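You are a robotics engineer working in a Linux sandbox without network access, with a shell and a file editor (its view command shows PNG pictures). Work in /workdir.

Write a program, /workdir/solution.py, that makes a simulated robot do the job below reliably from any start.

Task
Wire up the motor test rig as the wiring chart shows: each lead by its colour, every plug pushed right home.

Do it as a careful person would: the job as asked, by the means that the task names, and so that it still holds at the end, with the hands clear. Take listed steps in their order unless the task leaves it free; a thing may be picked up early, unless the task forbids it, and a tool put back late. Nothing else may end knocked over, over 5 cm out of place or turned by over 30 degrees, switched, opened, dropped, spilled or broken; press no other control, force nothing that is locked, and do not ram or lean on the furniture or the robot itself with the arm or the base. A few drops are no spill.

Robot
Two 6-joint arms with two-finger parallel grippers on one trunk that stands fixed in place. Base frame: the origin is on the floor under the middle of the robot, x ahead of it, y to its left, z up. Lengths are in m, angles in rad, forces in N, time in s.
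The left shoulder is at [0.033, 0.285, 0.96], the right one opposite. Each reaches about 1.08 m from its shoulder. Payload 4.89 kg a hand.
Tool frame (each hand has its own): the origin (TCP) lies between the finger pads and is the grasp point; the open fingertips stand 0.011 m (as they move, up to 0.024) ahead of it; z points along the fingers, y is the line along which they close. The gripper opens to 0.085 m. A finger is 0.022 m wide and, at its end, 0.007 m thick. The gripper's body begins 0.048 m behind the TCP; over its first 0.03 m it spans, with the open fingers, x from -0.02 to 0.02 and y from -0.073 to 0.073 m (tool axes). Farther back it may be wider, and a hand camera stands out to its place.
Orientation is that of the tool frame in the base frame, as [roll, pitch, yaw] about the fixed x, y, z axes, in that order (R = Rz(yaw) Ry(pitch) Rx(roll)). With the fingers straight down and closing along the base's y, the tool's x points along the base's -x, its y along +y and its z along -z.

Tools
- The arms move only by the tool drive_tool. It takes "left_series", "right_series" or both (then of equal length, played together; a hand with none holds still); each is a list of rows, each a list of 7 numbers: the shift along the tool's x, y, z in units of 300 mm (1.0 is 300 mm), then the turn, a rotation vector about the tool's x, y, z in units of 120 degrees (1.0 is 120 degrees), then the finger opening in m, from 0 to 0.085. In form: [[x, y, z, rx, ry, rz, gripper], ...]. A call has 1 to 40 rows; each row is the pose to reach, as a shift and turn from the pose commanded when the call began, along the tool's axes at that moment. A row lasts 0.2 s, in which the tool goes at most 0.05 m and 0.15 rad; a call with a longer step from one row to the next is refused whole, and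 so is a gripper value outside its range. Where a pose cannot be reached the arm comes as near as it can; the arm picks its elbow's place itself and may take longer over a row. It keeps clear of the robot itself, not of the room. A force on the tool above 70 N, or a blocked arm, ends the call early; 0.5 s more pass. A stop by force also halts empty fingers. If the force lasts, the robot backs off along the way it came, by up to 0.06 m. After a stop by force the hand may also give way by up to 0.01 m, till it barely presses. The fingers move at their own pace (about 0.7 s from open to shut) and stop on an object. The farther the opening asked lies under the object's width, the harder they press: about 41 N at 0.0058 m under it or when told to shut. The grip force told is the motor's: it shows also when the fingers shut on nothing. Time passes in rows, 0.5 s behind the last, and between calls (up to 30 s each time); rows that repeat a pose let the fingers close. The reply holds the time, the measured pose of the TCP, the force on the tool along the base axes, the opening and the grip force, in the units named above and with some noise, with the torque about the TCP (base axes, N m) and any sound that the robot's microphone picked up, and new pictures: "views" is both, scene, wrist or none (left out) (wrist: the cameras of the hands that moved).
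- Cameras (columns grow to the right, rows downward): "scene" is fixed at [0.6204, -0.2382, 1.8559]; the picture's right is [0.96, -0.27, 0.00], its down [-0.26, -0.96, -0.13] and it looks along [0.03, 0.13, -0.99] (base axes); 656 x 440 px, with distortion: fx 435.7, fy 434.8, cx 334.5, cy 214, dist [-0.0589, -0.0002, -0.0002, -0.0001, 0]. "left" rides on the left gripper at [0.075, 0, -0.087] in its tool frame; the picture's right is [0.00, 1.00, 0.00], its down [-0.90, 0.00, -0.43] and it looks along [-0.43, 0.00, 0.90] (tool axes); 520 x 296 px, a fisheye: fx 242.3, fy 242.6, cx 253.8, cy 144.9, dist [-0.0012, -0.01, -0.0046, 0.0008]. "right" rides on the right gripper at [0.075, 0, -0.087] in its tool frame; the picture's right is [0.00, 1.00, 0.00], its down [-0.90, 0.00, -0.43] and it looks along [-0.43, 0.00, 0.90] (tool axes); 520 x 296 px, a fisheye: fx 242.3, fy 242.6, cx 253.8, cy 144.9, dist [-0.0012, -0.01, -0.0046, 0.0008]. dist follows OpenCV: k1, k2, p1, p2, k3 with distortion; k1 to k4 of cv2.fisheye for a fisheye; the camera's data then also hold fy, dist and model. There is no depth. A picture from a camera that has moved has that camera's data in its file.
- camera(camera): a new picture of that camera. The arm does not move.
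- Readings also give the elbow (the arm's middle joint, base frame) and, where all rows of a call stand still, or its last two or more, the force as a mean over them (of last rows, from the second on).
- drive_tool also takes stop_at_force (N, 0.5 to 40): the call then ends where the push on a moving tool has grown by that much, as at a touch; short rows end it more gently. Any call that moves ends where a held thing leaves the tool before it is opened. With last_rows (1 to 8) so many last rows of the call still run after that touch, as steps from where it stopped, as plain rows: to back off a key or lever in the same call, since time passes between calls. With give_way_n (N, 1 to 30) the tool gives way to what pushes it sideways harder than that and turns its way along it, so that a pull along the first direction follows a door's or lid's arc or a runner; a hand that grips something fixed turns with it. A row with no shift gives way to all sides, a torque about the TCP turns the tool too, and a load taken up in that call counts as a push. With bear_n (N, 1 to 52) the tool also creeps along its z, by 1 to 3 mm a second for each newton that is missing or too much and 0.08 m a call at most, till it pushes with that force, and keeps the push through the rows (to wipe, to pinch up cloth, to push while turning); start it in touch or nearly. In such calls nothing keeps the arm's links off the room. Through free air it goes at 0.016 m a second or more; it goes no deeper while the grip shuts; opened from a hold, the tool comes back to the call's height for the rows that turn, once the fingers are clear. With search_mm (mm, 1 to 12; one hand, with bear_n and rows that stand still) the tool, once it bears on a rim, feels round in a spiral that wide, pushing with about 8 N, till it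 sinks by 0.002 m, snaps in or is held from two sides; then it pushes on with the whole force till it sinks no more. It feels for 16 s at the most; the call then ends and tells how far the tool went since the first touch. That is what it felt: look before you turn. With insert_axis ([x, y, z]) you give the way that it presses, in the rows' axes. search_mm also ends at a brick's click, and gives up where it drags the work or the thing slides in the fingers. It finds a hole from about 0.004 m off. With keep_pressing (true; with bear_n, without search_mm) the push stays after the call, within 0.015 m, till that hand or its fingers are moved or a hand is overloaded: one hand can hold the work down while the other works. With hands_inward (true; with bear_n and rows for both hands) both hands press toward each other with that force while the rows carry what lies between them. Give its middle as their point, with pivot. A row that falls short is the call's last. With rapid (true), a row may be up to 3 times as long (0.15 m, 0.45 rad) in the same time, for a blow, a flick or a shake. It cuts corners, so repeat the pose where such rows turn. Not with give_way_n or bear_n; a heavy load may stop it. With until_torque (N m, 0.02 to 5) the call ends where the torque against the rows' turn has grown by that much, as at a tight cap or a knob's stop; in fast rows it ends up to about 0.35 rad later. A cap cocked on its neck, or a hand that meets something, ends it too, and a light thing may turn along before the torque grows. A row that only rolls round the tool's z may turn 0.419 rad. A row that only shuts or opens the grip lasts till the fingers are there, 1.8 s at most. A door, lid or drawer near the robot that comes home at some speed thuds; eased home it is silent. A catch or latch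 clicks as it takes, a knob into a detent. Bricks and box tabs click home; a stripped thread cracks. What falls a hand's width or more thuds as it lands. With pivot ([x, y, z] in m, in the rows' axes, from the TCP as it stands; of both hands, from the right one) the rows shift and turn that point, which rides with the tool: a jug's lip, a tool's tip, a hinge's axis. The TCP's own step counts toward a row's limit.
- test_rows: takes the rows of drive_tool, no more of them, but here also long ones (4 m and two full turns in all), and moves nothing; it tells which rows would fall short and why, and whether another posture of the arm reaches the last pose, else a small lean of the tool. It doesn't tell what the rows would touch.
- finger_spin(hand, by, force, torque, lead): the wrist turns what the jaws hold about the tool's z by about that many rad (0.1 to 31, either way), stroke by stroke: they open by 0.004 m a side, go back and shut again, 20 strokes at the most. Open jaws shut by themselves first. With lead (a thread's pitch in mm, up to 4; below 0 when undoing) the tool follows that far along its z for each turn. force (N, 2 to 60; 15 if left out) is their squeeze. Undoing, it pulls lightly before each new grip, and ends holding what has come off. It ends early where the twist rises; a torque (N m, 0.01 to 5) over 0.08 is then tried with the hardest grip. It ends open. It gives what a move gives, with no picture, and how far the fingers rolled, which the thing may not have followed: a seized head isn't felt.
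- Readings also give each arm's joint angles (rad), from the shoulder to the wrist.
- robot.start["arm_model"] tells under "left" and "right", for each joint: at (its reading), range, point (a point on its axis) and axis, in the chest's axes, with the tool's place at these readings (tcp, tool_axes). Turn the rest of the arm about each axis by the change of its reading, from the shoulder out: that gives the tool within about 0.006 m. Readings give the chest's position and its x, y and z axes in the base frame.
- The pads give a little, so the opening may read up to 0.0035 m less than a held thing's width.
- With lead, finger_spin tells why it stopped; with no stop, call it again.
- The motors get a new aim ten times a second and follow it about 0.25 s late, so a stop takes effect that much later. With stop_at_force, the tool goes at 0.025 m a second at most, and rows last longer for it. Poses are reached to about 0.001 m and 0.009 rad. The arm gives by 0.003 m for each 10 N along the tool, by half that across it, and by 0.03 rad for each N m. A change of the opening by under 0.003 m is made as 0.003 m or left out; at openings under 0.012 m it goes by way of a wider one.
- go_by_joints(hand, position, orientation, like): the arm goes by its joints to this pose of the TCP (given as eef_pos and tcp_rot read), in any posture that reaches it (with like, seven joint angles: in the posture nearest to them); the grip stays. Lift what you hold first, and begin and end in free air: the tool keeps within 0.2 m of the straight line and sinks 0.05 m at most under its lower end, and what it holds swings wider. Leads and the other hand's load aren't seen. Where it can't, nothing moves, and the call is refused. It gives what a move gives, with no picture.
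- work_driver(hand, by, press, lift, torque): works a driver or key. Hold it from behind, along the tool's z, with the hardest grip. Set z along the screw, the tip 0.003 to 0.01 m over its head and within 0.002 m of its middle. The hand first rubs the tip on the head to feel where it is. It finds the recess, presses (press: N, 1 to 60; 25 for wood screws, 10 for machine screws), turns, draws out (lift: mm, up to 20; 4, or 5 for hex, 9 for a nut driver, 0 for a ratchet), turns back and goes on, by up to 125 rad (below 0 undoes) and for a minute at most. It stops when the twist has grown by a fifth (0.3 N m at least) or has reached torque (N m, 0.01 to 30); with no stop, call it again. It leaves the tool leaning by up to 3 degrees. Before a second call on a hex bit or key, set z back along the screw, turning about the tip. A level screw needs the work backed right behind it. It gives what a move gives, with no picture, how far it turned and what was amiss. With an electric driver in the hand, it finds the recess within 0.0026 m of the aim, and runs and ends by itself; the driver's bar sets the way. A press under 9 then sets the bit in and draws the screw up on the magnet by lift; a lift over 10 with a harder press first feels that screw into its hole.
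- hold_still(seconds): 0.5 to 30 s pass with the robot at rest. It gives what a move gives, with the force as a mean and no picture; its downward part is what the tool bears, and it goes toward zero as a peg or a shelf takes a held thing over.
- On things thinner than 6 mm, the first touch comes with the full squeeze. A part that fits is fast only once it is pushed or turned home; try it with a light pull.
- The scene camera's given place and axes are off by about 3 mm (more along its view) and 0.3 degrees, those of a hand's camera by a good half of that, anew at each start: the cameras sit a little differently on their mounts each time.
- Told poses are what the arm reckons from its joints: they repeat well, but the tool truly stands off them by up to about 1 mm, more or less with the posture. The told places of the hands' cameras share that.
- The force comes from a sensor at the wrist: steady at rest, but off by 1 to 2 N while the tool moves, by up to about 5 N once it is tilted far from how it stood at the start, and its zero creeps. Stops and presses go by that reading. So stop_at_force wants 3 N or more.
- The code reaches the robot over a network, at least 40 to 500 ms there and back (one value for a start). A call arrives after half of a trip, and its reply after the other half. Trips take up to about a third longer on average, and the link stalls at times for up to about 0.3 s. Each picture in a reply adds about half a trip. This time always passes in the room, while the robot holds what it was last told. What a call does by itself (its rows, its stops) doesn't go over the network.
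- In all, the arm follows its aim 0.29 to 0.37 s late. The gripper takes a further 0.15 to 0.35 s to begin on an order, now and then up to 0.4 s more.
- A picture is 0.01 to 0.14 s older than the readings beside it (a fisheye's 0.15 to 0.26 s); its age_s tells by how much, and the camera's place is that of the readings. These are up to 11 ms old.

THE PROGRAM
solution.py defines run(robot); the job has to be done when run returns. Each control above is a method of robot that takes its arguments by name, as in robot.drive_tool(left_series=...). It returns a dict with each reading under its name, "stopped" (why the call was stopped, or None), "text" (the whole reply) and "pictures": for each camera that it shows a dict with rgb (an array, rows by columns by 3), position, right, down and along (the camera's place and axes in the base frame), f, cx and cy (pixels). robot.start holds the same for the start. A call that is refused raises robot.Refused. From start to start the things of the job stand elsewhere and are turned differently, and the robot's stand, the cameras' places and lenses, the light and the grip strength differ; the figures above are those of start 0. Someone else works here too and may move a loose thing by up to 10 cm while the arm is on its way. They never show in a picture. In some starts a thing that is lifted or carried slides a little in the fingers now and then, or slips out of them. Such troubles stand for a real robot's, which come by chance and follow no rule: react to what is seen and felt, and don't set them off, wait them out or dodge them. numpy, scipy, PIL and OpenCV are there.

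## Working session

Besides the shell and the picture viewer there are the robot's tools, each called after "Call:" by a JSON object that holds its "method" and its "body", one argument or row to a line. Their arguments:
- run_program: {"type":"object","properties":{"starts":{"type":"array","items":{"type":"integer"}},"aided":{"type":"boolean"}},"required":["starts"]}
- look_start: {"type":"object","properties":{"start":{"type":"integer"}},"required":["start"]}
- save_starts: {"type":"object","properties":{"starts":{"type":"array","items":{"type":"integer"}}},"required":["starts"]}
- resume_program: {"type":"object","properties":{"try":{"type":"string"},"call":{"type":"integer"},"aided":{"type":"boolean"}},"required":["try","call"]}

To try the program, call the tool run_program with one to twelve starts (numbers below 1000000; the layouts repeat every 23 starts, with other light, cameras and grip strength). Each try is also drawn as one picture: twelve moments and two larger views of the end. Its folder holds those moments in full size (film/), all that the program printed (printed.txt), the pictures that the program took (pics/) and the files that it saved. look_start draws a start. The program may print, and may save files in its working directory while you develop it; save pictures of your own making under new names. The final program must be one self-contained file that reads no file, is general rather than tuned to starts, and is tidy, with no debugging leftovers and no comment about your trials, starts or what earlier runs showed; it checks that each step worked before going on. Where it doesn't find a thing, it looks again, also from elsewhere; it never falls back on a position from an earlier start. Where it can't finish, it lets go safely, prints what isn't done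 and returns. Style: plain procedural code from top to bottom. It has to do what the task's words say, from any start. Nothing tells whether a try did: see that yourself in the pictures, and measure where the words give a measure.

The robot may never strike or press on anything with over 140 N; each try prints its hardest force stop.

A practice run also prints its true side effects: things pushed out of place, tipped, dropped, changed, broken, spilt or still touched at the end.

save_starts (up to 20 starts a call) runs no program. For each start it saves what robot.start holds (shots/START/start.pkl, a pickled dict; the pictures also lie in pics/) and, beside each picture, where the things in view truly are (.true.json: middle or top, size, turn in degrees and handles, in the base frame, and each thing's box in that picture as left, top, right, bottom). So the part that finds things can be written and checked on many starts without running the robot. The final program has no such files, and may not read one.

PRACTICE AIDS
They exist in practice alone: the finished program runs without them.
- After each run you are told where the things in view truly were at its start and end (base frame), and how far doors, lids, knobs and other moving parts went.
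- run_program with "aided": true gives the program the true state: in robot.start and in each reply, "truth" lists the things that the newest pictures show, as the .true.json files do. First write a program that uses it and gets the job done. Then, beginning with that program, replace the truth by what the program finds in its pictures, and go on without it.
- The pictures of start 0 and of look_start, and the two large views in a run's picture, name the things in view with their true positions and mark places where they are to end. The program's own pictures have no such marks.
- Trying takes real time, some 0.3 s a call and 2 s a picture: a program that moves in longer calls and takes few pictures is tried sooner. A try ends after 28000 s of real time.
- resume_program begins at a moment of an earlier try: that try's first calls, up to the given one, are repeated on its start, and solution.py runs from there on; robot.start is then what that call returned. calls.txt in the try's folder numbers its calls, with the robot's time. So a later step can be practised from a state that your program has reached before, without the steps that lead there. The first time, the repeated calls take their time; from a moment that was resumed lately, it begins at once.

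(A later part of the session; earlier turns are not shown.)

```bash
cd /workdir && wc -l src/*.py && cat src/f_job.py
```

```text
  163 src/a_head.py
  121 src/b_arm.py
  183 src/c_see.py
  281 src/d_plug.py
   68 src/e_plan.py
  585 src/f_job.py
   71 src/z_dev.py
 1472 total
# ---------------------------------------------------------------- looking round

def facing_rig(w, along, back, up, lean):
    return before_rig(w.rig, along, back, up), tool_axes(w.rig[3], lean)


def raised(w, hand, up=0.16):
    """The hand's pose, lifted to this height above the bench if it is lower."""
    pose = w.aim[hand]
    return shifted(pose, max(0, up - from_rig(w.rig, pose[0])[2]) * UP)


def go_to(w, hand, pose):
    """Bring this hand, ajar, to a pose in free air, and the other one out of its way."""
    other = HANDS[hand == 'left']
    aside = facing_rig(w, {'left': -0.12, 'right': 0.6}[other], 0.33, 0.33, 0)
    there = drive(w, {hand: [raised(w, hand, 0.12), pose], other: [aside]}, {hand: AJAR})
    if there:
        settle(w, hand, pose)
    return there


def look_along_rig(w):
    pics = {hand: [] for hand in HANDS}
    for alongs in ((0.05, 0.39), (0.21, 0.55)):
        drive(w, {hand: [facing_rig(w, along, 0.07, 0.13, 0.45)] for hand, along in zip(HANDS, alongs)})
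        for hand in HANDS:
            pics[hand].append(look(w, hand))
    return pics


def locate_rig(w):
    """Find the rig, and measure it with each hand's own camera."""
    for x, y, z, lean in ((0.66, 0.2, 1.0, 0.55), (0.55, 0.3, 1.1, 0.6), (0.72, 0.17, 1.02, 0.3)):
        drive(w, {hand: [(np.array([x, SIDE[hand] * y, z]), tool_axes(0, lean))] for hand in HANDS})
        far = {hand: look(w, hand) for hand in HANDS}
        w.rig = guess_rig(list(far.values()))
        if w.rig is None:
            continue
        near = look_along_rig(w)
        for hand in HANDS:
            error = mount_error([far[hand], *near[hand]])
            w.mount[hand] += error
            for pic in (far[hand], *near[hand]):
                pic['position'] = pic['position'] + pic['tool'][1] @ error
            rough = fit_rig([far[hand]], w.rig)
            w.rigs[hand] = fit_rig(near[hand], w.rig if rough is None else rough)
        if all(rig is not None for rig in w.rigs.values()):
            w.rig = np.mean(list(w.rigs.values()), axis=0)
            return True
    return False


def read_chart(w):
    """Read which lead goes to each socket."""
    votes = Counter()
    for alongs, back, up in (((0.16, 0.44), 0.0, 0.27), ((0.05, 0.33), 0.0, 0.27), ((0.25, 0.53), 0.0, 0.27),
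                             ((0.1, 0.4), 0.08, 0.25), ((0.2, 0.5), 0.08, 0.3)):
        drive(w, {hand: [raised(w, hand, 0.2), facing_rig(w, along, back, up, 0.9)]
                  for hand, along in zip(HANDS, alongs)})
        for hand in HANDS:
            votes += wire_rows(look(w, hand), w.rig)
        note('chart', votes)
        for wiring, count in votes.most_common(1):
            if count >= max(8, 0.8 * sum(votes.values())):
                w.wiring = wiring
                return True
    return False


def survey(w, turn):
    """Both hands' pictures of the bench from above; each turn has its own places."""
    apart, back, up, lean = ((0.2, 0.13, 0.27, -0.1), (0.3, 0.2, 0.24, 0.05), (0.14, 0.08, 0.24, -0.1))[turn % 3]
    drive(w, {hand: [raised(w, hand), facing_rig(w, 0.3 - SIDE[hand] * apart, back, up, lean)] for hand in HANDS},
          {hand: WIDE for hand in HANDS})
    return [hide(look(w, hand), w.rig, w.plugged) for hand in HANDS]


# ---------------------------------------------------------------- taking a plug

def grasp_pose(w, hand, plug, lean, ahead=0.0, aside=0.0, up=0.0):
    """The tool's pose with its fingertips just over the bench, on both sides of this plug."""
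    R = tool_axes(plug[3], lean)
    bench = w.rigs[hand][2] - SOCKET_HEIGHT
    tip = np.r_[plug[:2], bench + 0.0012 + 0.011 * abs(np.sin(lean))] + axes_of(plug[3]) @ [ahead - 0.002, aside, up]
    return tip - tip_reach(2 * HALF_WIDTH) * R[:, 2], R


def in_the_way(cords, lean, ahead, aside, width):
    """Whether fingers so far apart meet these cords as they come down so far ahead of a plug's middle and aside."""
    x, slope = cords[:, 0] + 0.002 - ahead, cords[:, 2] * np.tan(lean)
    return np.sum((x < 0.012 - np.minimum(slope, 0)) & (x > -0.012 - np.maximum(slope, 0))
                  & (np.abs(cords[:, 1] - aside) < width / 2 + 0.0096)) > 2


def way_in(w, hand, plug, cords, leans, width=AJAR):
    """How the fingers get down to this plug: (lean, ahead, aside, shut), or None.

    They come down at the nearest place that is free of cords; if there is none for them when open, then shut.
    """
    hanging = cords[cords[:, 2] > 0.011]
    entries = sorted(ENTRIES, key=lambda entry: np.abs(entry) @ [1, 1.5] + 0.002 * (entry[0] < 0))
    leans = [lean for lean in leans if has_room(w, grasp_pose(w, hand, plug, lean))]
    for shut, lean in product((False, True), leans):
        free = (entry for entry in entries if (not in_the_way(hanging, lean, *entry, 0) if shut
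                                               else not entry[1] and not in_the_way(cords, lean, *entry, width)))
        for ahead, aside in islice(free, 6):
            poses = [grasp_pose(w, hand, plug, lean, *at) for at in ((ahead, aside), (-0.012, 0))]
            if all(has_room(w, pose) for pose in poses) and can_reach(w, hand, *poses):
                return lean, ahead, aside, shut
    return None


def best_hand(w, index, plug):
    """The hand that is best placed for this plug and socket, and the leans that suit both; none may."""
    options = []
    for hand in HANDS:
        at_socket = {lean: ease(w, hand, facing_rig(w, RING_PLACES[index], 0.022, 0.072, lean)) for lean in PLUG_LEANS}
        leans = [lean for lean in PLUG_LEANS if at_socket[lean] > 0.4 and abs(plug[3]) <= MOST_YAW
                 and way_in(w, hand, plug, NO_CORDS, [lean])]
        comfort = min(at_socket[leans[0]], ease(w, hand, grasp_pose(w, hand, plug, leans[0]))) if leans else 0
        options.append((comfort, hand, leans))
    return max(options)[1:]


def come_down(w, hand, pose):
    return (move(w, hand, shifted(pose, 0.04 * UP), shifted(pose, 0.02 * UP), step=0.02, hold=0)
            and move(w, hand, pose, step=0.003, stop_at_force=7))


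def straddle(w, hand, plug, way, width, top):
    """Bring the fingers, so far apart, down on both sides of a plug or cord so high. Tells whether they got there.

    Cords that cross it are swept off along it. Those that hang over or beside it are spread by coming in shut.
    """
    lean, ahead, aside, shut = way
    w.grip[hand] = 0 if shut else width
    if shut:
        come_down(w, hand, grasp_pose(w, hand, plug, lean, ahead, aside, top))
        if aside and not move(w, hand, grasp_pose(w, hand, plug, lean, ahead, 0, top), step=0.004, stop_at_force=5):
            return False
        set_grip(w, hand, width)
        move(w, hand, grasp_pose(w, hand, plug, lean, ahead), step=0.003, stop_at_force=7)
    else:
        come_down(w, hand, grasp_pose(w, hand, plug, lean, ahead))
    short = w.aim[hand][0][2] - grasp_pose(w, hand, plug, lean)[0][2]
    note('short', round(short, 4))
    sweep = [grasp_pose(w, hand, plug, lean, x, 0, short) for x in (-0.006 * np.sign(ahead), 0)]
    return short < 0.0055 and (not ahead or move(w, hand, *sweep, step=0.004, stop_at_force=5))


def go_up(w, hand):
    set_grip(w, hand, AJAR)
    move(w, hand, raised(w, hand, 0.12))


def holds_plug(w, hand):
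    """Whether the fingers are shut on a plug, by its flats or by its edges."""
    return any(abs(opening(w, hand) - width) < 0.001 for width in (2 * HALF_WIDTH, 2.8 * HALF_WIDTH))


def free_pin(w, hand, plug, cords):
    """Draw the held plug back if its pin lies under these cords, or may lie under the plugs in the rig.

    Tells whether it is held level; it is not if its pin has lain on the rig's base board.
    """
    along, back, _ = from_rig(w.rig, placed(plug, np.array([HALF_LENGTH + PIN, 0, 0])))
    over = (cords[:, 0] < HALF_LENGTH + PIN + 0.005) & (np.abs(cords[:, 1]) < 0.016)
    note('free', over.sum(), back.round(3))
    if over.sum() > 2 or back < 0.055:
        out = heading(plug[3])[0] + heading(w.rig[3])[0]
        move(w, hand, shifted(w.aim[hand], 0.002 * UP - 0.028 * out / np.linalg.norm(out)), step=0.004, stop_at_force=5)
    return not (back < 0.012 and BOARD_SPAN[0] < along < BOARD_SPAN[1])


def take(w, hand, colour, plug, leans, pics):
    """Take this plug by its sides. Tells 'held', 'blocked' or 'missed'."""
    if not go_to(w, hand, shifted(grasp_pose(w, hand, plug, leans[0]), 0.1 * UP)):
        return 'blocked'
    high = hide(look(w, hand), w.rig, w.plugged)
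    seen, overlap = fit_plug([high], colour, plug, [0.01, 0.01, 0.001, 0.3, 0.01])
    report(w, 'high', hand, colour, seen, overlap)
    if overlap < 0.55 or np.linalg.norm(seen[:3] - plug[:3]) > 0.008:
        return 'missed'
    plug = np.r_[seen[:2], w.rigs[hand][2] - SOCKET_HEIGHT + HALF_WIDTH, seen[3], 0]
    cords = cords_near([high, *pics], colour, plug)
    way = way_in(w, hand, plug, cords, leans)
    note('way', way and np.round(way, 3).tolist(), len(cords))
    if way is None or not straddle(w, hand, plug, way, AJAR, 2 * HALF_WIDTH):
        return 'blocked'
    low = look(w, hand)
    seen, overlap = fit_plug([low], colour, plug, [0.01, 0.01, 0.0001, 0.3, 0.003])
    report(w, 'down', hand, colour, seen, overlap)
    seen = seen if overlap > 0.7 else plug
    top = placed(seen, box(np.linspace(-0.011, 0.007, 10), (-0.004, 0, 0.004), [HALF_WIDTH]))
    note('off', (axes_of(plug[3]).T @ (seen[:3] - plug[:3])).round(4), in_all([low], [lead_share(low, colour)], top[None]).sum())
    if overlap < 0.25 or np.linalg.norm(seen[:3] - plug[:3]) > 0.006:
        return 'missed'
    if in_all([low], [lead_share(low, colour)], top[None]).sum() > 2:
        return 'blocked'
    set_grip(w, hand, 0)
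    if not holds_plug(w, hand):
        return 'missed'
    p, R = tool_pose(w, hand)
    middle = seen[:3] + (opening(w, hand) / 2 - HALF_WIDTH) * UP
    w.held = R.T @ (middle - p) * [1, 0, 1], yaw_and_lean(R)[1]
    level = free_pin(w, hand, plug, cords[cords[:, 0] > way[1] + 0.01])
    return 'held' if level and holds_plug(w, hand) else 'missed'


def tool_for(w, plug):
    """The tool's pose that puts the held plug at this pose."""
    offset, lean = w.held
    R = tool_axes(plug[3], lean)
    return plug[:3] - R @ offset, R


def held_plug(w, hand):
    p, R = tool_pose(w, hand)
    yaw, lean = yaw_and_lean(R)
    return np.r_[p + R @ w.held[0], yaw, lean - w.held[1]]


# ---------------------------------------------------------------- plugging in

def carry(w, hand, index):
    """Bring the held plug over all the cords to before its socket."""
    rig, start = w.rigs[hand], w.aim[hand]
    lifted = shifted(start, 0.095 * UP)
    near = tool_for(w, in_socket(rig, index, -0.012))
    over = shifted(tool_for(w, in_socket(rig, index, -0.03)), 0.05 * UP)
    tethered = any(w.wiring[i] == w.wiring[index] for i in w.plugged)
    guard = {'stop_at_force': 12} if tethered else {}
    if not move(w, hand, lifted, over, near, step=0.02, **guard):
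        if holds_plug(w, hand):
            put_down(w, hand, start)
        return False
    settle(w, hand, near)
    return holds_plug(w, hand)


def sits_right(w, hand, colour):
    """Whether the held plug has about kept its place in the fingers; a small slide along them is allowed for."""
    expected = held_plug(w, hand)
    seen, overlap = fit_plug([look(w, hand)], colour, expected, [0.01, 0.001, 0.0002, 0.02, 0.005])
    report(w, 'front', hand, colour, seen, overlap)
    if overlap < 0.75:
        return True
    ahead = heading(expected[3])[0]
    slide = (seen[:3] - expected[:3]) @ ahead
    w.held = w.held[0] + tool_pose(w, hand)[1].T @ (slide * ahead), w.held[1]
    return abs(slide) < 0.0065


def depth(w, hand):
    """How deep the held plug's pin stands behind the rig's face."""
    return HALF_LENGTH + PIN - from_rig(w.rigs[hand], held_plug(w, hand)[:3])[1]


def push(w, hand, to, newtons):
    """Push the held plug straight on to this depth, or till it resists so much. Tells whether it went all the way."""
    ahead = heading(w.rigs[hand][3])[0]
    free = move(w, hand, shifted(w.aim[hand], (to - depth(w, hand)) * ahead), step=0.0015, stop_at_force=newtons)
    note('push', to, newtons, free, 'depth', round(depth(w, hand) * 1000, 1), force(w, hand).round(1), w.sounds)
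    if free and np.linalg.norm(force(w, hand)) > 12:
        move(w, hand, tool_pose(w, hand))
    elif not free and to > PIN:
        # The hand gives way after a stop, and takes the plug back with it.
        move(w, hand, shifted(w.aim[hand], 0.003 * ahead), step=0.0015)
    return free


def feel_in(w, hand):
    """Get the pin's tip into the socket before it."""
    if not push(w, hand, 0.007, 10) and abs(depth(w, hand)) < 0.004:
        axis = w.aim[hand][1].T @ heading(w.rigs[hand][3])[0]
        move(w, hand, w.aim[hand], bear_n=10, search_mm=5, insert_axis=axis.tolist())
        w.aim[hand] = tool_pose(w, hand)
        note('searched', round(depth(w, hand) * 1000, 1), force(w, hand).round(1))
    return depth(w, hand) >= 0.003


def grip_at_rig(w, hand, index, gap):
    """Take a plug that stands out of its socket by this gap."""
    lean = PLUG_LEANS[0]
    w.held = tool_axes(0, lean).T @ [0.002, 0, 0.002] + [0, 0, tip_reach(2 * HALF_WIDTH)], lean
    pose = tool_for(w, in_socket(w.rigs[hand], index, PIN - gap))
    return (go_to(w, hand, shifted(pose, 0.05 * UP)) and come_down(w, hand, pose)
            and set_grip(w, hand, 0) and holds_plug(w, hand))


def push_home(w, hand, index, forces=(28, 38)):
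    """Push the held plug till it snaps home, let go, and look. One that still stands out is taken again.

    The view of the plug at home is noted: from the same place, the least slide shows later.
    """
    w.sounds.discard('snap')
    for newtons in forces:
        push(w, hand, PIN + 0.0045 * newtons / 10, min(newtons + 6, 40))
        if 'snap' not in w.sounds and depth(w, hand) < 0.013:
            return False
        set_grip(w, hand, AJAR)
        view = shifted(w.aim[hand], 0.06 * UP)
        move(w, hand, view, step=0.02)
        gap = gap_at(look(w, hand), w.wiring[index], w.rigs[hand], index)
        report(w, f'gap {gap}', hand, w.wiring[index], in_socket(w.rigs[hand], index), 0)
        if gap is None:
            w.views[index] = []
            return 'snap' in w.sounds or newtons > 30
        if gap < 0.003 and ('snap' in w.sounds or newtons > 30):
            w.views[index] = [(hand, view, gap + 0.0006)]
            return True
        if newtons == forces[-1] or not grip_at_rig(w, hand, index, gap):
            break
    return False


def inspect(w, index):
    """Look at a socket from close by, and push home a plug that stands out. Tells 'home', 'pushed' or 'open'."""
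    others = [(HANDS[int(RING_PLACES[index] > 0.3)], facing_rig(w, RING_PLACES[index] + aside, back, 0.135, 0.25), -1)
              for aside, back in ((0, 0.025), (-0.03, 0.05), (0.03, 0.0))]
    for hand, pose, limit in w.views.pop(index, []) + others:
        go_to(w, hand, pose)
        gap = gap_at(look(w, hand), w.wiring[index], w.rigs[hand], index)
        report(w, f'inspect {index} {gap} {limit}', hand, w.wiring[index], in_socket(w.rigs[hand], index), 0)
        if gap is not None and gap < limit:
            w.views[index] = [(hand, pose, limit)]
            return 'home'
        if gap is not None:
            home = grip_at_rig(w, hand, index, gap) and push_home(w, hand, index, (38, 40))
            give_back(w, hand, index, [])
            return 'pushed' if home else 'open'
    return 'open'


def check_plugs(w):
    """Inspect all the plugs in the rig; after one has been pushed, the others again."""
    w.sounds.discard('pop')
    pushed = set()
    for _ in range(3):
        states = {index: inspect(w, index) for index in sorted(w.plugged - pushed)}
        w.plugged -= {index for index, state in states.items() if state == 'open'}
        pushed = {index for index, state in states.items() if state == 'pushed'}
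        if not pushed:
            return


# ---------------------------------------------------------------- making room

def good_places(w, room, index, points):
    """How well a loose plug for this socket would lie at these points: clear of cords and rig, and near the socket."""
    along, back, _ = from_rig(w.rig, points)
    return (np.minimum(room_at(w, room, points), 0.04) - 0.15 * np.maximum(np.abs(along - RING_PLACES[index]), 0.1)
            - 0.4 * np.maximum(np.abs(back - 0.15), 0.025))


def stretch(w, index, points):
    """How far these points lie from the lead's other end, where that is plugged in; else 0."""
    ends = [tail_at(w.rig, i) for i in w.plugged - {index} if w.wiring[i] == w.wiring[index]]
    return np.max([np.linalg.norm(points - end, axis=-1) for end in ends] + [0 * points[..., 0]], axis=0)


def put_down(w, hand, pose):
    move(w, hand, shifted(pose, max(0.04, w.aim[hand][0][2] - pose[0][2]) * UP), step=0.02, stop_at_force=12)
    come_down(w, hand, pose)
    go_up(w, hand)


def give_back(w, hand, index, pics):
    """Leave the socket. A plug that is still held is drawn back and laid on a free place of the bench."""
    if not holds_plug(w, hand):
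        return go_up(w, hand)
    rig, lean = w.rigs[hand], w.held[1]
    places = before_rig(rig, *box(RING_PLACES[index] + np.arange(-0.1, 0.101, 0.01), np.arange(0.1, 0.2, 0.01), [0]).T)
    score = good_places(w, room_map(w, pics, w.wiring[index]), index, places) - (stretch(w, index, places) > 0.36)
    poses = [grasp_pose(w, hand, np.r_[place, rig[3], 0], lean, up=0.002) for place in places[np.argsort(-score)]]
    out = shifted(w.aim[hand], -0.035 * heading(rig[3])[0])
    move(w, hand, out, shifted(out, 0.03 * UP), step=0.005)
    put_down(w, hand, next((pose for pose in poses if can_reach(w, hand, pose)), poses[0]))


def rate_pulls(w, index, room, leads, plug, hold, far):
    """The pulls from a hold so far along the lead from the plug, the best first: (score, hold and plug after it).

    The plug goes along with a near hold, and only trails after a far one. No finished lead may be drawn taut.
    The more tries have failed, the bolder and more varied are the pulls.
    """
    pulls = np.array([r * heading(a)[0] for r in (0.05, 0.08, 0.11, 0.14) for a in np.arange(24) * np.pi / 12])
    ends, arm = hold[:3] + pulls, plug[:3] - hold[:3]
    trailing = (arm - pulls) * np.minimum(1, np.linalg.norm(arm) / np.linalg.norm(arm - pulls, axis=1))[:, None]
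    places = ends + arm + (trailing - arm) * np.clip((far - 0.06) / 0.05, 0, 1)
    along, back, _ = from_rig(w.rig, ends)
    farthest = BENCH_DEPTH + np.interp(w.tries[index], [1, 5], [-0.04, 0.04])
    fit = ((back > 0.09) & (back < farthest) & (along > -0.1) & (along < 0.7)
           & (from_rig(w.rig, places)[1] < 0.2) & (np.linalg.norm(places - plug[:3], axis=1) > 0.04)
           & (pulls @ arm < 0.25 * far * np.linalg.norm(pulls, axis=1) + 1e-6)
           & (stretch(w, index, ends) <= max(stretch(w, index, hold[:3]), CORD_LENGTH - 0.04 - far)))
    way = hold[:3] + np.linspace(0.1, 1, 20)[:, None, None] * pulls
    for apart, length in leads if w.tries[index] < 12 else []:
        fit &= (room_at(w, apart, way).min(axis=0) > 0.016) | (room_at(w, length, ends) < CORD_LENGTH - 0.07)
    hanging = (room_at(w, room, way) < 0.014) & (from_rig(w.rig, way)[1] < 0.16)
    whim = 0.002 * min(w.tries[index], 6) * (w.chance.normal() + w.chance.normal(size=len(ends)))
    scores = (good_places(w, room, index, places) + np.interp(room_at(w, room, hold[:3]), [0.012, 0.021], [0, 0.04])
              - 0.15 * far - 0.02 * hanging.any(axis=0) - 0.25 * np.maximum(back - 0.2, 0) + whim)
    return [(scores[k], np.r_[ends[k], hold[3:]], np.r_[places[k], plug[3:]]) for k in np.argsort(-scores) if fit[k]]


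def plan_tug(w, index, plug, pics, by_its_body):
    """How to pull this plug to a better place by its lead: the hand, its hold, its way in and the shift; or None.

    Other cords round the hold are heeded once the pictures include a close one.
    """
    colour = w.wiring[index]
    cord = trace_cord(pics, colour, plug, 50)
    room = room_map(w, pics, colour, np.r_[np.linspace(2 * plug[:3] - cord[0], cord[0], 8), cord])
    holds = [(plug, 0.0)] if by_its_body else []
    for k in range(3, len(cord) - 2, 2):
        x, y, _ = cord[k - 2] - cord[k + 2]
        if on_bench(w.rig, cord[k]):
            holds.append((np.r_[cord[k, :2], plug[2], np.arctan(y / (x + 1e-9)), 0], 0.031 + k * LINK))
    leads = finished_leads(w, pics)
    rated = [(hold, rate_pulls(w, index, room, leads, plug, hold, far)) for hold, far in holds]
    for hold, options in sorted((r for r in rated if r[1]), key=lambda r: -r[1][0][0]):
        cords = cords_near(pics, colour, hold) if len(pics) > len(HANDS) else NO_CORDS
        ways = [(hand, way_in(w, hand, hold, cords, CORD_LEANS, AJAR if hold is plug else NARROW)) for hand in HANDS]
        ways = [(ease(w, hand, grasp_pose(w, hand, hold, way[0])) - abs(way[0]), hand, way)
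                for hand, way in ways if way]
        for (_, hand, way), (_, end, after) in product(sorted(ways)[::-1], options[:16]):
            path = [grasp_pose(w, hand, pose, way[0]) for pose in np.linspace(hold, end, 5)]
            if (all(has_room(w, pose) for pose in path) and can_reach(w, hand, path[-1])
                    and (w.tries[index] % 3 == 2 or best_hand(w, index, after)[1])):
                note('tug', hand, way[0], hold.round(3), end.round(3), 'after', after.round(3), len(cord), np.round(way, 3))
                return hand, hold, way, end[:3] - hold[:3]
    return None


def pinch(w, hand, hold, way, width=NARROW, top=0.009):
    """Shut the very fingertips on a cord or plug that lies on the bench, and raise it a little."""
    if not straddle(w, hand, hold, way, width, top):
        return False
    start = w.aim[hand]
    move(w, hand, shifted(start, -0.004 * UP), step=0.0006, stop_at_force=4)
    set_grip(w, hand, 0)
    note('cord', opening(w, hand))
    return ((opening(w, hand) < HALF_WIDTH or width > NARROW and holds_plug(w, hand))
            and move(w, hand, shifted(start, 0.005 * UP), step=0.004, hold=0, stop_at_force=5))


def draw_out(w, index, plug, pics, by_its_body=False):
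    """Pull a plug that cannot be taken where it lies to a better place."""
    for closer in (True, False):
        tug = plan_tug(w, index, plug, pics, by_its_body)
        if tug is None:
            return
        hand, hold, way, pull = tug
        if not go_to(w, hand, grasp_pose(w, hand, hold, way[0], up=0.1)):
            return
        if closer:
            pics = [hide(look(w, hand), w.rig, w.plugged), *pics]
    if pinch(w, hand, hold, way, *((AJAR, 2 * HALF_WIDTH) if hold is plug else ())):
        move(w, hand, shifted(w.aim[hand], pull), step=0.004, stop_at_force=5)
        set_grip(w, hand, AJAR)
        # Cords that the fingers have swept along would rise with them: draw back from these.
        move(w, hand, shifted(w.aim[hand], 0.014 * UP), shifted(w.aim[hand], 0.05 * UP - 0.5 * pull), step=0.01)
    go_up(w, hand)


def turn_round(w, index, plug, pics):
    """Take a plug that points away from the rig from its pin's side, and lay it down pointing along the rig."""
    colour = w.wiring[index]
    side = 1 if w.wiring.index(colour) < index else -1
    hold = plug - [0, 0, 0, np.pi * np.sign(plug[3]), 0]
    end = np.r_[before_rig(w.rig, from_rig(w.rig, plug[:3])[0] + 0.04 * side, 0.16, 0), w.rig[3] + 1.9 * side, 0]
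    hand = max(HANDS, key=lambda hand: min(ease(w, hand, grasp_pose(w, hand, at, 0)) for at in (hold, end)))
    way = way_in(w, hand, hold, NO_CORDS, CORD_LEANS)
    if not way or not go_to(w, hand, grasp_pose(w, hand, hold, way[0], up=0.1)):
        return
    cords = cords_near([hide(look(w, hand), w.rig, w.plugged), *pics], colour, plug) * [-1, -1, 1]
    way = way_in(w, hand, hold, cords, CORD_LEANS)
    note('turn', hand, way)
    if way and pinch(w, hand, hold, way, AJAR, 2 * HALF_WIDTH):
        path = [grasp_pose(w, hand, at, way[0], up=up) for at, up in ((hold, 0.07), (end, 0.07), (end, 0.003))]
        move(w, hand, *path, step=0.01, stop_at_force=5)
    go_up(w, hand)


def haul_up(w, colour, hold):
    """Lift a lead that hangs over the bench's edge till its plug is clear of it, and lay it along the bench."""
    along = from_rig(w.rig, hold[:3])[0]
    hand, side = HANDS[int(along > 0.3)], 1 if along < 0.3 else -1
    if not go_to(w, hand, grasp_pose(w, hand, hold, 0, up=0.1)):
        return
    holds = [hold, *edge_crossings(w, [look(w, hand)], colour)]
    hold = min(holds[1:] or holds, key=lambda other: np.linalg.norm(other[:3] - hold[:3]))
    note('haul', hold.round(3))
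    if pinch(w, hand, hold, (0, 0, 0, False)):
        path = [(before_rig(w.rig, along + side * aside, back, up), tool_axes(w.rig[3] + side * yaw, 0))
                for aside, back, up, yaw in ((0, 0.21, 0.14, 0), (0.03, 0.13, 0.24, 0), (0.03, 0.13, 0.22, 1.7),
                                             (-0.06, 0.14, 0.04, 1.7))]
        if not move(w, hand, *path, step=0.01, stop_at_force=5):
            move(w, hand, path[-1], step=0.01, stop_at_force=5)
    go_up(w, hand)


def seek(w, index):
    """Find a plug that does not show on the bench: it is in its socket, or where its cord goes out of sight."""
    if inspect(w, index) != 'open':
        w.plugged.add(index)
        return
    colour = w.wiring[index]
    pics = survey(w, w.tries[index] % 2)
    crossings = edge_crossings(w, pics, colour)
    ends = [end for end in cord_ends(w, pics, colour) if not 0 < stretch(w, index, end[:3]) < 0.07]
    note('ends', np.round(ends, 3).tolist(), 'crossings', np.round(crossings, 3).tolist())
    if len(crossings) % 2:
        haul_up(w, colour, crossings[w.chance.integers(len(crossings))])
    elif ends:
        draw_out(w, index, ends[w.chance.integers(min(len(ends), 1 + w.tries[index]))], pics)


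# ---------------------------------------------------------------- the job

def connect(w, index, plug, pics):
    """One try at bringing this plug into this socket."""
    colour = w.wiring[index]
    if abs(plug[3]) > MOST_YAW and w.tries[index] % 3 < 2:
        return turn_round(w, index, plug, pics)
    hand, leans = best_hand(w, index, plug)
    result = take(w, hand, colour, plug, leans, pics) if leans else 'blocked'
    note('take', result, leans)
    if result != 'held':
        go_up(w, hand)
        if result == 'blocked' or w.tries[index] % 3 == 2:
            draw_out(w, index, plug, pics, by_its_body=not leans and abs(plug[3]) < 1.5 and w.tries[index] % 2 == 0)
        return
    if carry(w, hand, index) and sits_right(w, hand, colour) and feel_in(w, hand) and push_home(w, hand, index):
        w.plugged.add(index)
    else:
        give_back(w, hand, index, pics)


def wire_up(w):
    """Fill the sockets one by one, till a last look finds every plug home."""
    setbacks = 0
    for _ in range(ROUNDS):
        pics = survey(w, setbacks)
        waiting = open_sockets(w)
        plugs = pair_up(w, {colour: loose_plugs(pics, colour, w.rig) for colour in {w.wiring[i] for i in waiting}})
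        note('ROUND', _, 'missing', set(waiting) - set(plugs), 'tries', dict(w.tries))
        if plugs:
            index = next_socket(w, plugs)
            note('socket', index, w.wiring[index], plugs[index].round(3))
            connect(w, index, plugs[index], pics)
            w.tries[index] += 1
        elif setbacks % 3 == 2:
            index = min(waiting, key=lambda i: w.tries[i])
            seek(w, index)
            w.tries[index] += 1
        setbacks = setbacks + 1 if open_sockets(w) == waiting else 0
        if not open_sockets(w) or 'pop' in w.sounds:
            check_plugs(w)
        if not open_sockets(w):
            return


def run(robot):
    w = SimpleNamespace(robot=robot, now=robot.start, rig=None, rigs={}, wiring=None, plugged=set(), tries=Counter(),
                        held=None, sounds=set(), views={}, chance=np.random.default_rng(0),
                        grip={hand: WIDE for hand in HANDS}, mount={hand: np.zeros(3) for hand in HANDS})
    w.aim = {hand: tool_pose(w, hand) for hand in HANDS}
    if not locate_rig(w):
        print('Nothing is wired: the rig was not found.')
        return
    note('rig', w.rigs, w.mount)
    if not read_chart(w):
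        print('Nothing is wired: the chart could not be read.')
        return
    wire_up(w)
    drive(w, {hand: [raised(w, hand, 0.28)] for hand in HANDS}, {hand: WIDE for hand in HANDS})
    for index in open_sockets(w):
        print(f'Not done: socket {index + 1} from the left lacks its {w.wiring[index]} plug.')
    if not open_sockets(w):
        print('All ten plugs are home.')
```

```bash
cd /workdir && cat src/a_head.py src/b_arm.py && cat t50.py
```

```text
"""Wire up the motor test rig as its wiring chart shows.

The hand cameras find the row of sockets, the chart and the plugs. One plug at
a time is taken from above by its flat sides, carried level to its socket and
pushed home; every step is checked by sight or by feel before the next.

A plug's pose is [x, y, z, yaw, pitch] of the middle of its body; the rig's is
[x, y, z, yaw] of its leftmost socket; a tool's is (position, rotation matrix).
`w` holds the robot, its last readings and all that has been found or done so far.
"""
from collections import Counter
from functools import lru_cache
from itertools import combinations, islice, permutations, product
from types import SimpleNamespace

import cv2
import numpy as np
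from scipy.optimize import least_squares
from scipy.signal import find_peaks
from scipy.spatial.transform import Rotation

HANDS = ('left', 'right')
SIDE = {'left': 1, 'right': -1}
UP = np.array([0.0, 0.0, 1.0])

# The rig's make: its sockets from left to right.
RING_COLOURS = ['red', 'red', 'red', 'black', 'green', 'red', 'black', 'red', 'black', 'green']
RING_PLACES = np.array([0, 0.056, 0.147, 0.203, 0.259, 0.350, 0.406, 0.491, 0.545, 0.599])
SOCKET_HEIGHT, BOARD_SPAN = 0.0518, (-0.06, 0.65)

# The bench, measured from the rig (along, back, up). A cabinet stands at its left end and a wall at its right.
BENCH_DEPTH, BENCH_SPAN = 0.285, (-0.21, 0.81)
CABINET_CORNER, WALL = (-0.215, 0.105, 0.135), 0.855
WRIST_ROOM = 0.08

# The leads' make. Hues are (log red/green, log green/blue) against the bench top.
COLOURS = ['red', 'yellow', 'black', 'green', 'blue']
HUES = {'red': (1.0, -0.05), 'green': (-0.85, 0.4), 'blue': (-0.54, -0.72), 'yellow': (0.06, 1.05)}
HALF_LENGTH, HALF_WIDTH, PIN, CORD_LENGTH = 0.017, 0.007, 0.018, 0.44

# How much red, green and blue light the chart's inks take from the paper, in the order of COLOURS.
INKS = np.array([(0.25, 0.67, 0.7), (0.16, 0.28, 0.95), (0.56, 0.58, 0.59), (0.68, 0.37, 0.63), (0.76, 0.61, 0.22)])


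def box(*spans):
    return np.array(list(product(*spans)), float)


def cone(*rings):
    return np.array([[x, r * np.cos(a), r * np.sin(a)] for x, r in rings for a in np.arange(8) * np.pi / 4])


# A plug's parts as the corners of convex solids, x along its pin.
BODY = np.array([corner + 0.0033 * np.sign(corner) * out / np.linalg.norm(out)
                 for corner in box((-0.0147, 0.014), (-0.0038, 0.0038), (-0.0038, 0.0038))
                 for out in box((0, 1), (0, 1), (0, 1))[1:]])
SLEEVE = cone((-0.017, 0.0054), (-0.031, 0.003))
NOSE = cone((0.019, 0.0035), (0.037, 0.0035))
TAIL = cone((-0.032, 0.005), (-0.046, 0.011))

WIDE, AJAR, NARROW = 0.085, 0.026, 0.016

# Points all over the gripper, ajar, in its tool frame: fingers and links, body, camera, connector.
GRIPPER = np.concatenate([
    *(box(np.linspace(-1, 1, 5) * np.interp(z, [-0.013, -0.01], [0.019, 0.011]),
          np.linspace(-1, 1, 13) * np.interp(z, [-0.047, -0.013, -0.01, 0.011, 0.023],
                                             [0.073, 0.046, 0.028, 0.028, 0.021]), [z])
      for z in np.arange(0.0234, -0.1, -0.006)),
    box(np.linspace(-0.04, 0.04, 7), np.linspace(-0.045, 0.045, 7), np.arange(-0.078, -0.18, -0.01)),
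    box(np.linspace(0.05, 0.095, 4), np.linspace(-0.025, 0.025, 5), (-0.107, -0.087, -0.07)),
    box((-0.07, -0.055), (-0.02, 0, 0.02), (-0.135, -0.115, -0.095))])

PLUG_LEANS, CORD_LEANS = (0.25, 0.45, 0.1, 0.6), (0.0, 0.25, -0.25, 0.45, -0.45, 0.6, -0.6)
MOST_YAW = 2.3
NO_CORDS = np.zeros((0, 3))
ENTRIES = box(np.arange(-6, 7) * 0.004, np.arange(-3, 4) * 0.008)
LINK, ROOM_CELL = 0.005, 0.003
ROUNDS = 60


# ---------------------------------------------------------------- geometry

def heading(yaw):
    """The level directions ahead and to the left of this yaw."""
    return np.array([np.cos(yaw), np.sin(yaw), 0.0]), np.array([-np.sin(yaw), np.cos(yaw), 0.0])


def wrap(angle):
    return (angle + np.pi) % (2 * np.pi) - np.pi


def axes_of(yaw, pitch=0.0):
    """Columns: ahead (raised by pitch), left, up."""
    ahead, left = heading(yaw)
    c, s = np.cos(pitch), np.sin(pitch)
    return np.array([c * ahead + s * UP, left, c * UP - s * ahead]).T


def tool_axes(yaw, lean):
    """Fingers down and leaning ahead, the camera behind them."""
    return axes_of(yaw, lean) * [-1, 1, -1]


def tip_reach(width):
    """How far the fingertips stand ahead of the TCP at this opening."""
    return 0.011 + 0.013 * np.sqrt(max(0.0, 1 - (width / WIDE) ** 2))


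def sockets_of(rig):
    return rig[:3] - np.outer(RING_PLACES, heading(rig[3])[1])


def before_rig(rig, along, back, up):
    """The point so far along the row of sockets, back from it and above the bench."""
    ahead, left = heading(rig[3])
    along, back, up = (np.asarray(v)[..., None] for v in (along, back, up))
    return rig[:3] - along * left - back * ahead + (up - SOCKET_HEIGHT) * UP


def from_rig(rig, points):
    """The reverse: along, back and up of these points."""
    ahead, left = heading(rig[3])
    return (rig[:3] - points) @ left, (rig[:3] - points) @ ahead, points[..., 2] - rig[2] + SOCKET_HEIGHT


def in_socket(rig, index, depth=PIN):
    """The pose of a plug whose pin is so deep in this socket."""
    return np.r_[before_rig(rig, RING_PLACES[index], HALF_LENGTH + PIN - depth, SOCKET_HEIGHT), rig[3], 0]


def tail_at(rig, index):
    """Where the cord leaves the plug in this socket."""
    return before_rig(rig, RING_PLACES[index], 0.05, SOCKET_HEIGHT)


def project(pic, points):
    """Base frame points to pixels of a hand camera."""
    q = (points - pic['position']) @ pic['axes'].T
    k = pic['dist']
    rho = np.hypot(q[..., 0], q[..., 1]) + 1e-12
    t = np.minimum(np.arctan2(rho, q[..., 2]), 1.6)
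    t2 = t * t
    s = t * (1 + t2 * (k[0] + t2 * (k[1] + t2 * (k[2] + t2 * k[3])))) / rho
    return np.stack([pic['f'] * q[..., 0] * s + pic['cx'], pic['fy'] * q[..., 1] * s + pic['cy']], -1)


def rays(pic, pixels):
    """Pixels of a hand camera to directions in the base frame."""
    x, y = (pixels[..., 0] - pic['cx']) / pic['f'], (pixels[..., 1] - pic['cy']) / pic['fy']
    k = pic['dist']
    t = r = np.hypot(x, y) + 1e-12
    for _ in range(8):
        t2 = t * t
        t = np.minimum(r / (1 + t2 * (k[0] + t2 * (k[1] + t2 * (k[2] + t2 * k[3])))), 1.6)
    return np.stack([x / r * np.sin(t), y / r * np.sin(t), np.cos(t)], -1) @ pic['axes']


def sample(pic, image, points):
    """The image's values at a grid of points; zero outside the picture."""
    uv = project(pic, points).astype(np.float32)
    return cv2.remap(image, uv[..., 0], uv[..., 1], cv2.INTER_LINEAR)


# ---------------------------------------------------------------- the arms

def tool_pose(w, hand):
    return np.array(w.now[hand + '_eef_pos']), Rotation.from_euler('xyz', w.now[hand + '_tcp_rot']).as_matrix()


def opening(w, hand):
    return w.now[hand + '_gripper_width']


def force(w, hand):
    mean = w.now.get(hand + '_mean force')
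    return np.array(w.now[hand + '_contact_force'] if mean is None or w.now['stopped'] else mean)


def arm_pose(w, hand, joints):
    """The tool's pose, the Jacobian and the wrist's place at these joint angles."""
    model = w.robot.start['arm_model'][hand]
    R, t = np.array(w.now['chest axes']).T, np.array(w.now['chest position'])
    points, axes = [], []
    turns = Rotation.from_rotvec(np.array(model['axis']) * (joints - model['at'])[:, None]).as_matrix()
    for point, axis, turn in zip(np.array(model['point']), model['axis'], turns):
        points.append(R @ point + t)
        axes.append(R @ axis)
        t, R = t + R @ (point - turn @ point), R @ turn
    tcp = R @ model['tcp'] + t
    return tcp, R @ np.array(model['tool_axes']).T, np.r_[np.cross(axes, tcp - points).T, np.array(axes).T], points[4]


def near_furniture(w, points, margin=0.0):
    """Which of these points lie within this margin of the cabinet or the wall."""
    along, back, up = from_rig(w.rig, points)
    end, front, top = CABINET_CORNER
    return (along < end + margin) & (back > front - margin) & (up < top + margin) | (along > WALL - margin)


def ease(w, hand, pose):
    """How far the elbow is bent at this pose; 0 where it is out of reach or the wrist would meet the furniture."""
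    model = w.robot.start['arm_model'][hand]
    joints = np.array(model['at'])
    low, high = np.array(model['range']).T
    for _ in range(50):
        p, R, J, wrist = arm_pose(w, hand, joints)
        error = np.r_[pose[0] - p, Rotation.from_matrix(pose[1] @ R.T).as_rotvec()]
        if np.abs(error).max() < 1e-3:
            return joints[3] * (abs(joints[6]) < high[6] - 0.15 and not near_furniture(w, wrist, WRIST_ROOM))
        change = J.T @ np.linalg.solve(J @ J.T + 1e-4 * np.eye(6), error)
        joints = np.clip(joints + change * min(1, 0.3 / np.abs(change).max()), low, high)
    return 0.0


def can_reach(w, hand, *poses):
    return all(ease(w, hand, pose) > 0.4 for pose in poses)


def yaw_and_lean(R):
    return np.arctan2(-R[0, 1], R[1, 1]), np.arctan2(-R[2, 0], -R[2, 2])


def between(start, poses, step):
    """Poses a row apart. The yaw never passes through 'backwards', where the wrist's range ends."""
    out = []
    for end in poses:
        a, b = np.array(yaw_and_lean(start[1])), np.array(yaw_and_lean(end[1]))
        turn = 0.135 * min(1, step / 0.02)
        n = max(1, int(np.ceil(max(np.linalg.norm(end[0] - start[0]) / step, np.linalg.norm(b - a) / turn))))
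        out += [(start[0] + (end[0] - start[0]) * t, tool_axes(*(a + (b - a) * t))) for t in np.arange(1, n) / n]
        out.append(end)
        start = end
    return out


def row_for(w, hand, pose):
    p, R = w.aim[hand]
    shift, turn = R.T @ (pose[0] - p), Rotation.from_matrix(R.T @ pose[1]).as_rotvec()
    return np.r_[shift / 0.3, turn / np.radians(120), w.grip[hand]].tolist()


def drive(w, paths, grips=None, step=0.04, hold=2, **options):
    """Lead each hand through its poses. Tells whether nothing stopped it."""
    w.grip.update(grips or {})
    series = {hand: between(w.aim[hand], poses, step) for hand, poses in paths.items()}
    length = max(map(len, series.values())) + hold
    for first in range(0, length, 40):
        last = min(first + 40, length)
        parts = {hand: [poses[min(i, len(poses) - 1)] for i in range(first, last)] for hand, poses in series.items()}
        rows = {hand + '_series': [row_for(w, hand, pose) for pose in part] for hand, part in parts.items()}
        try:
            w.now = w.robot.drive_tool(**rows, **options)
        except w.robot.Refused:
            return False
        w.sounds |= {sound for sound in ('snap', 'pop') if sound in str(w.now.get('heard'))}
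        for hand, part in parts.items():
            w.aim[hand] = tool_pose(w, hand) if w.now['stopped'] else part[-1]
        if w.now['stopped']:
            return False
    return True


def move(w, hand, *poses, grip=None, **options):
    return drive(w, {hand: poses}, None if grip is None else {hand: grip}, **options)


def shifted(pose, shift):
    return pose[0] + shift, pose[1]


def set_grip(w, hand, width):
    return move(w, hand, w.aim[hand], grip=width)


def settle(w, hand, pose):
    """After a stop the commanded pose is known only roughly: correct it by where the hand came to rest."""
    for _ in range(2):
        p, R = tool_pose(w, hand)
        if np.linalg.norm(p - pose[0]) < 0.0009 and Rotation.from_matrix(R.T @ pose[1]).magnitude() < 0.012:
            break
        w.aim[hand] = p, R
        move(w, hand, pose)


import glob,re,pickle,numpy as np,cv2
from off import *
def cases():
    out=[]
    for d in sorted(glob.glob('runs/0[12][0-9]_*')):
        try: L=open(d+'/log.txt').read().split('\n')
        except: continue
        if int(d[5:8])<12: continue
        for i,l in enumerate(L):
            m=re.match(r'  p(\d+) down (\w) (\w+) \[(.*?)\] ov ([\d.]+)',l)
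            if not m: continue
            nxt=[x for x in L[i+1:i+4] if x.startswith('      c') or x.startswith('take')]
            wm=re.search(r' w(0\.\d+)',nxt[0]) if nxt and nxt[0].startswith('      c') else None
            out.append((d[5:],int(m[1]),m[3],np.array(m[4].split(),float),float(m[5]),float(wm[1]) if wm else None))
    return out
def gap_count(pic,seen,top=0.016):
    p,R=pic['tool']; tip=S.tip_reach(pic['width'])
    corners=p+S.box((-0.011,0.011),(-pic['width']/2,pic['width']/2),(tip-0.003,tip-top))@R.T
    mask=np.zeros(pic['clear'].shape,np.uint8)
    cv2.fillConvexPoly(mask,cv2.convexHull(S.project(pic,corners).round().astype(np.int32)),1)
    v,u=np.nonzero((mask>0)&pic['clear']); px=np.c_[u,v]
    off=S.off_plug(pic,seen,px); px=px[off>3]
    return {c:int((S.shares(pic)[c][px[:,1],px[:,0]]>0.5).sum()) for c in ('red','yellow','green','blue','jet','black')},len(px),px
if __name__=='__main__':
    R=[]
    for run,n,colour,seen,ov,wd in cases():
        pic=load(run,n)
        seen2,ov2=S.fit_plug([pic],colour,seen,[0.01,0.01,0.0001,0.3,0.003])
        c,N,_=gap_count(pic,seen2)
        R.append((run,n,colour,ov,wd,c,N,seen2))
    pickle.dump(R,open('tmp/t50.pkl','wb'))
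```

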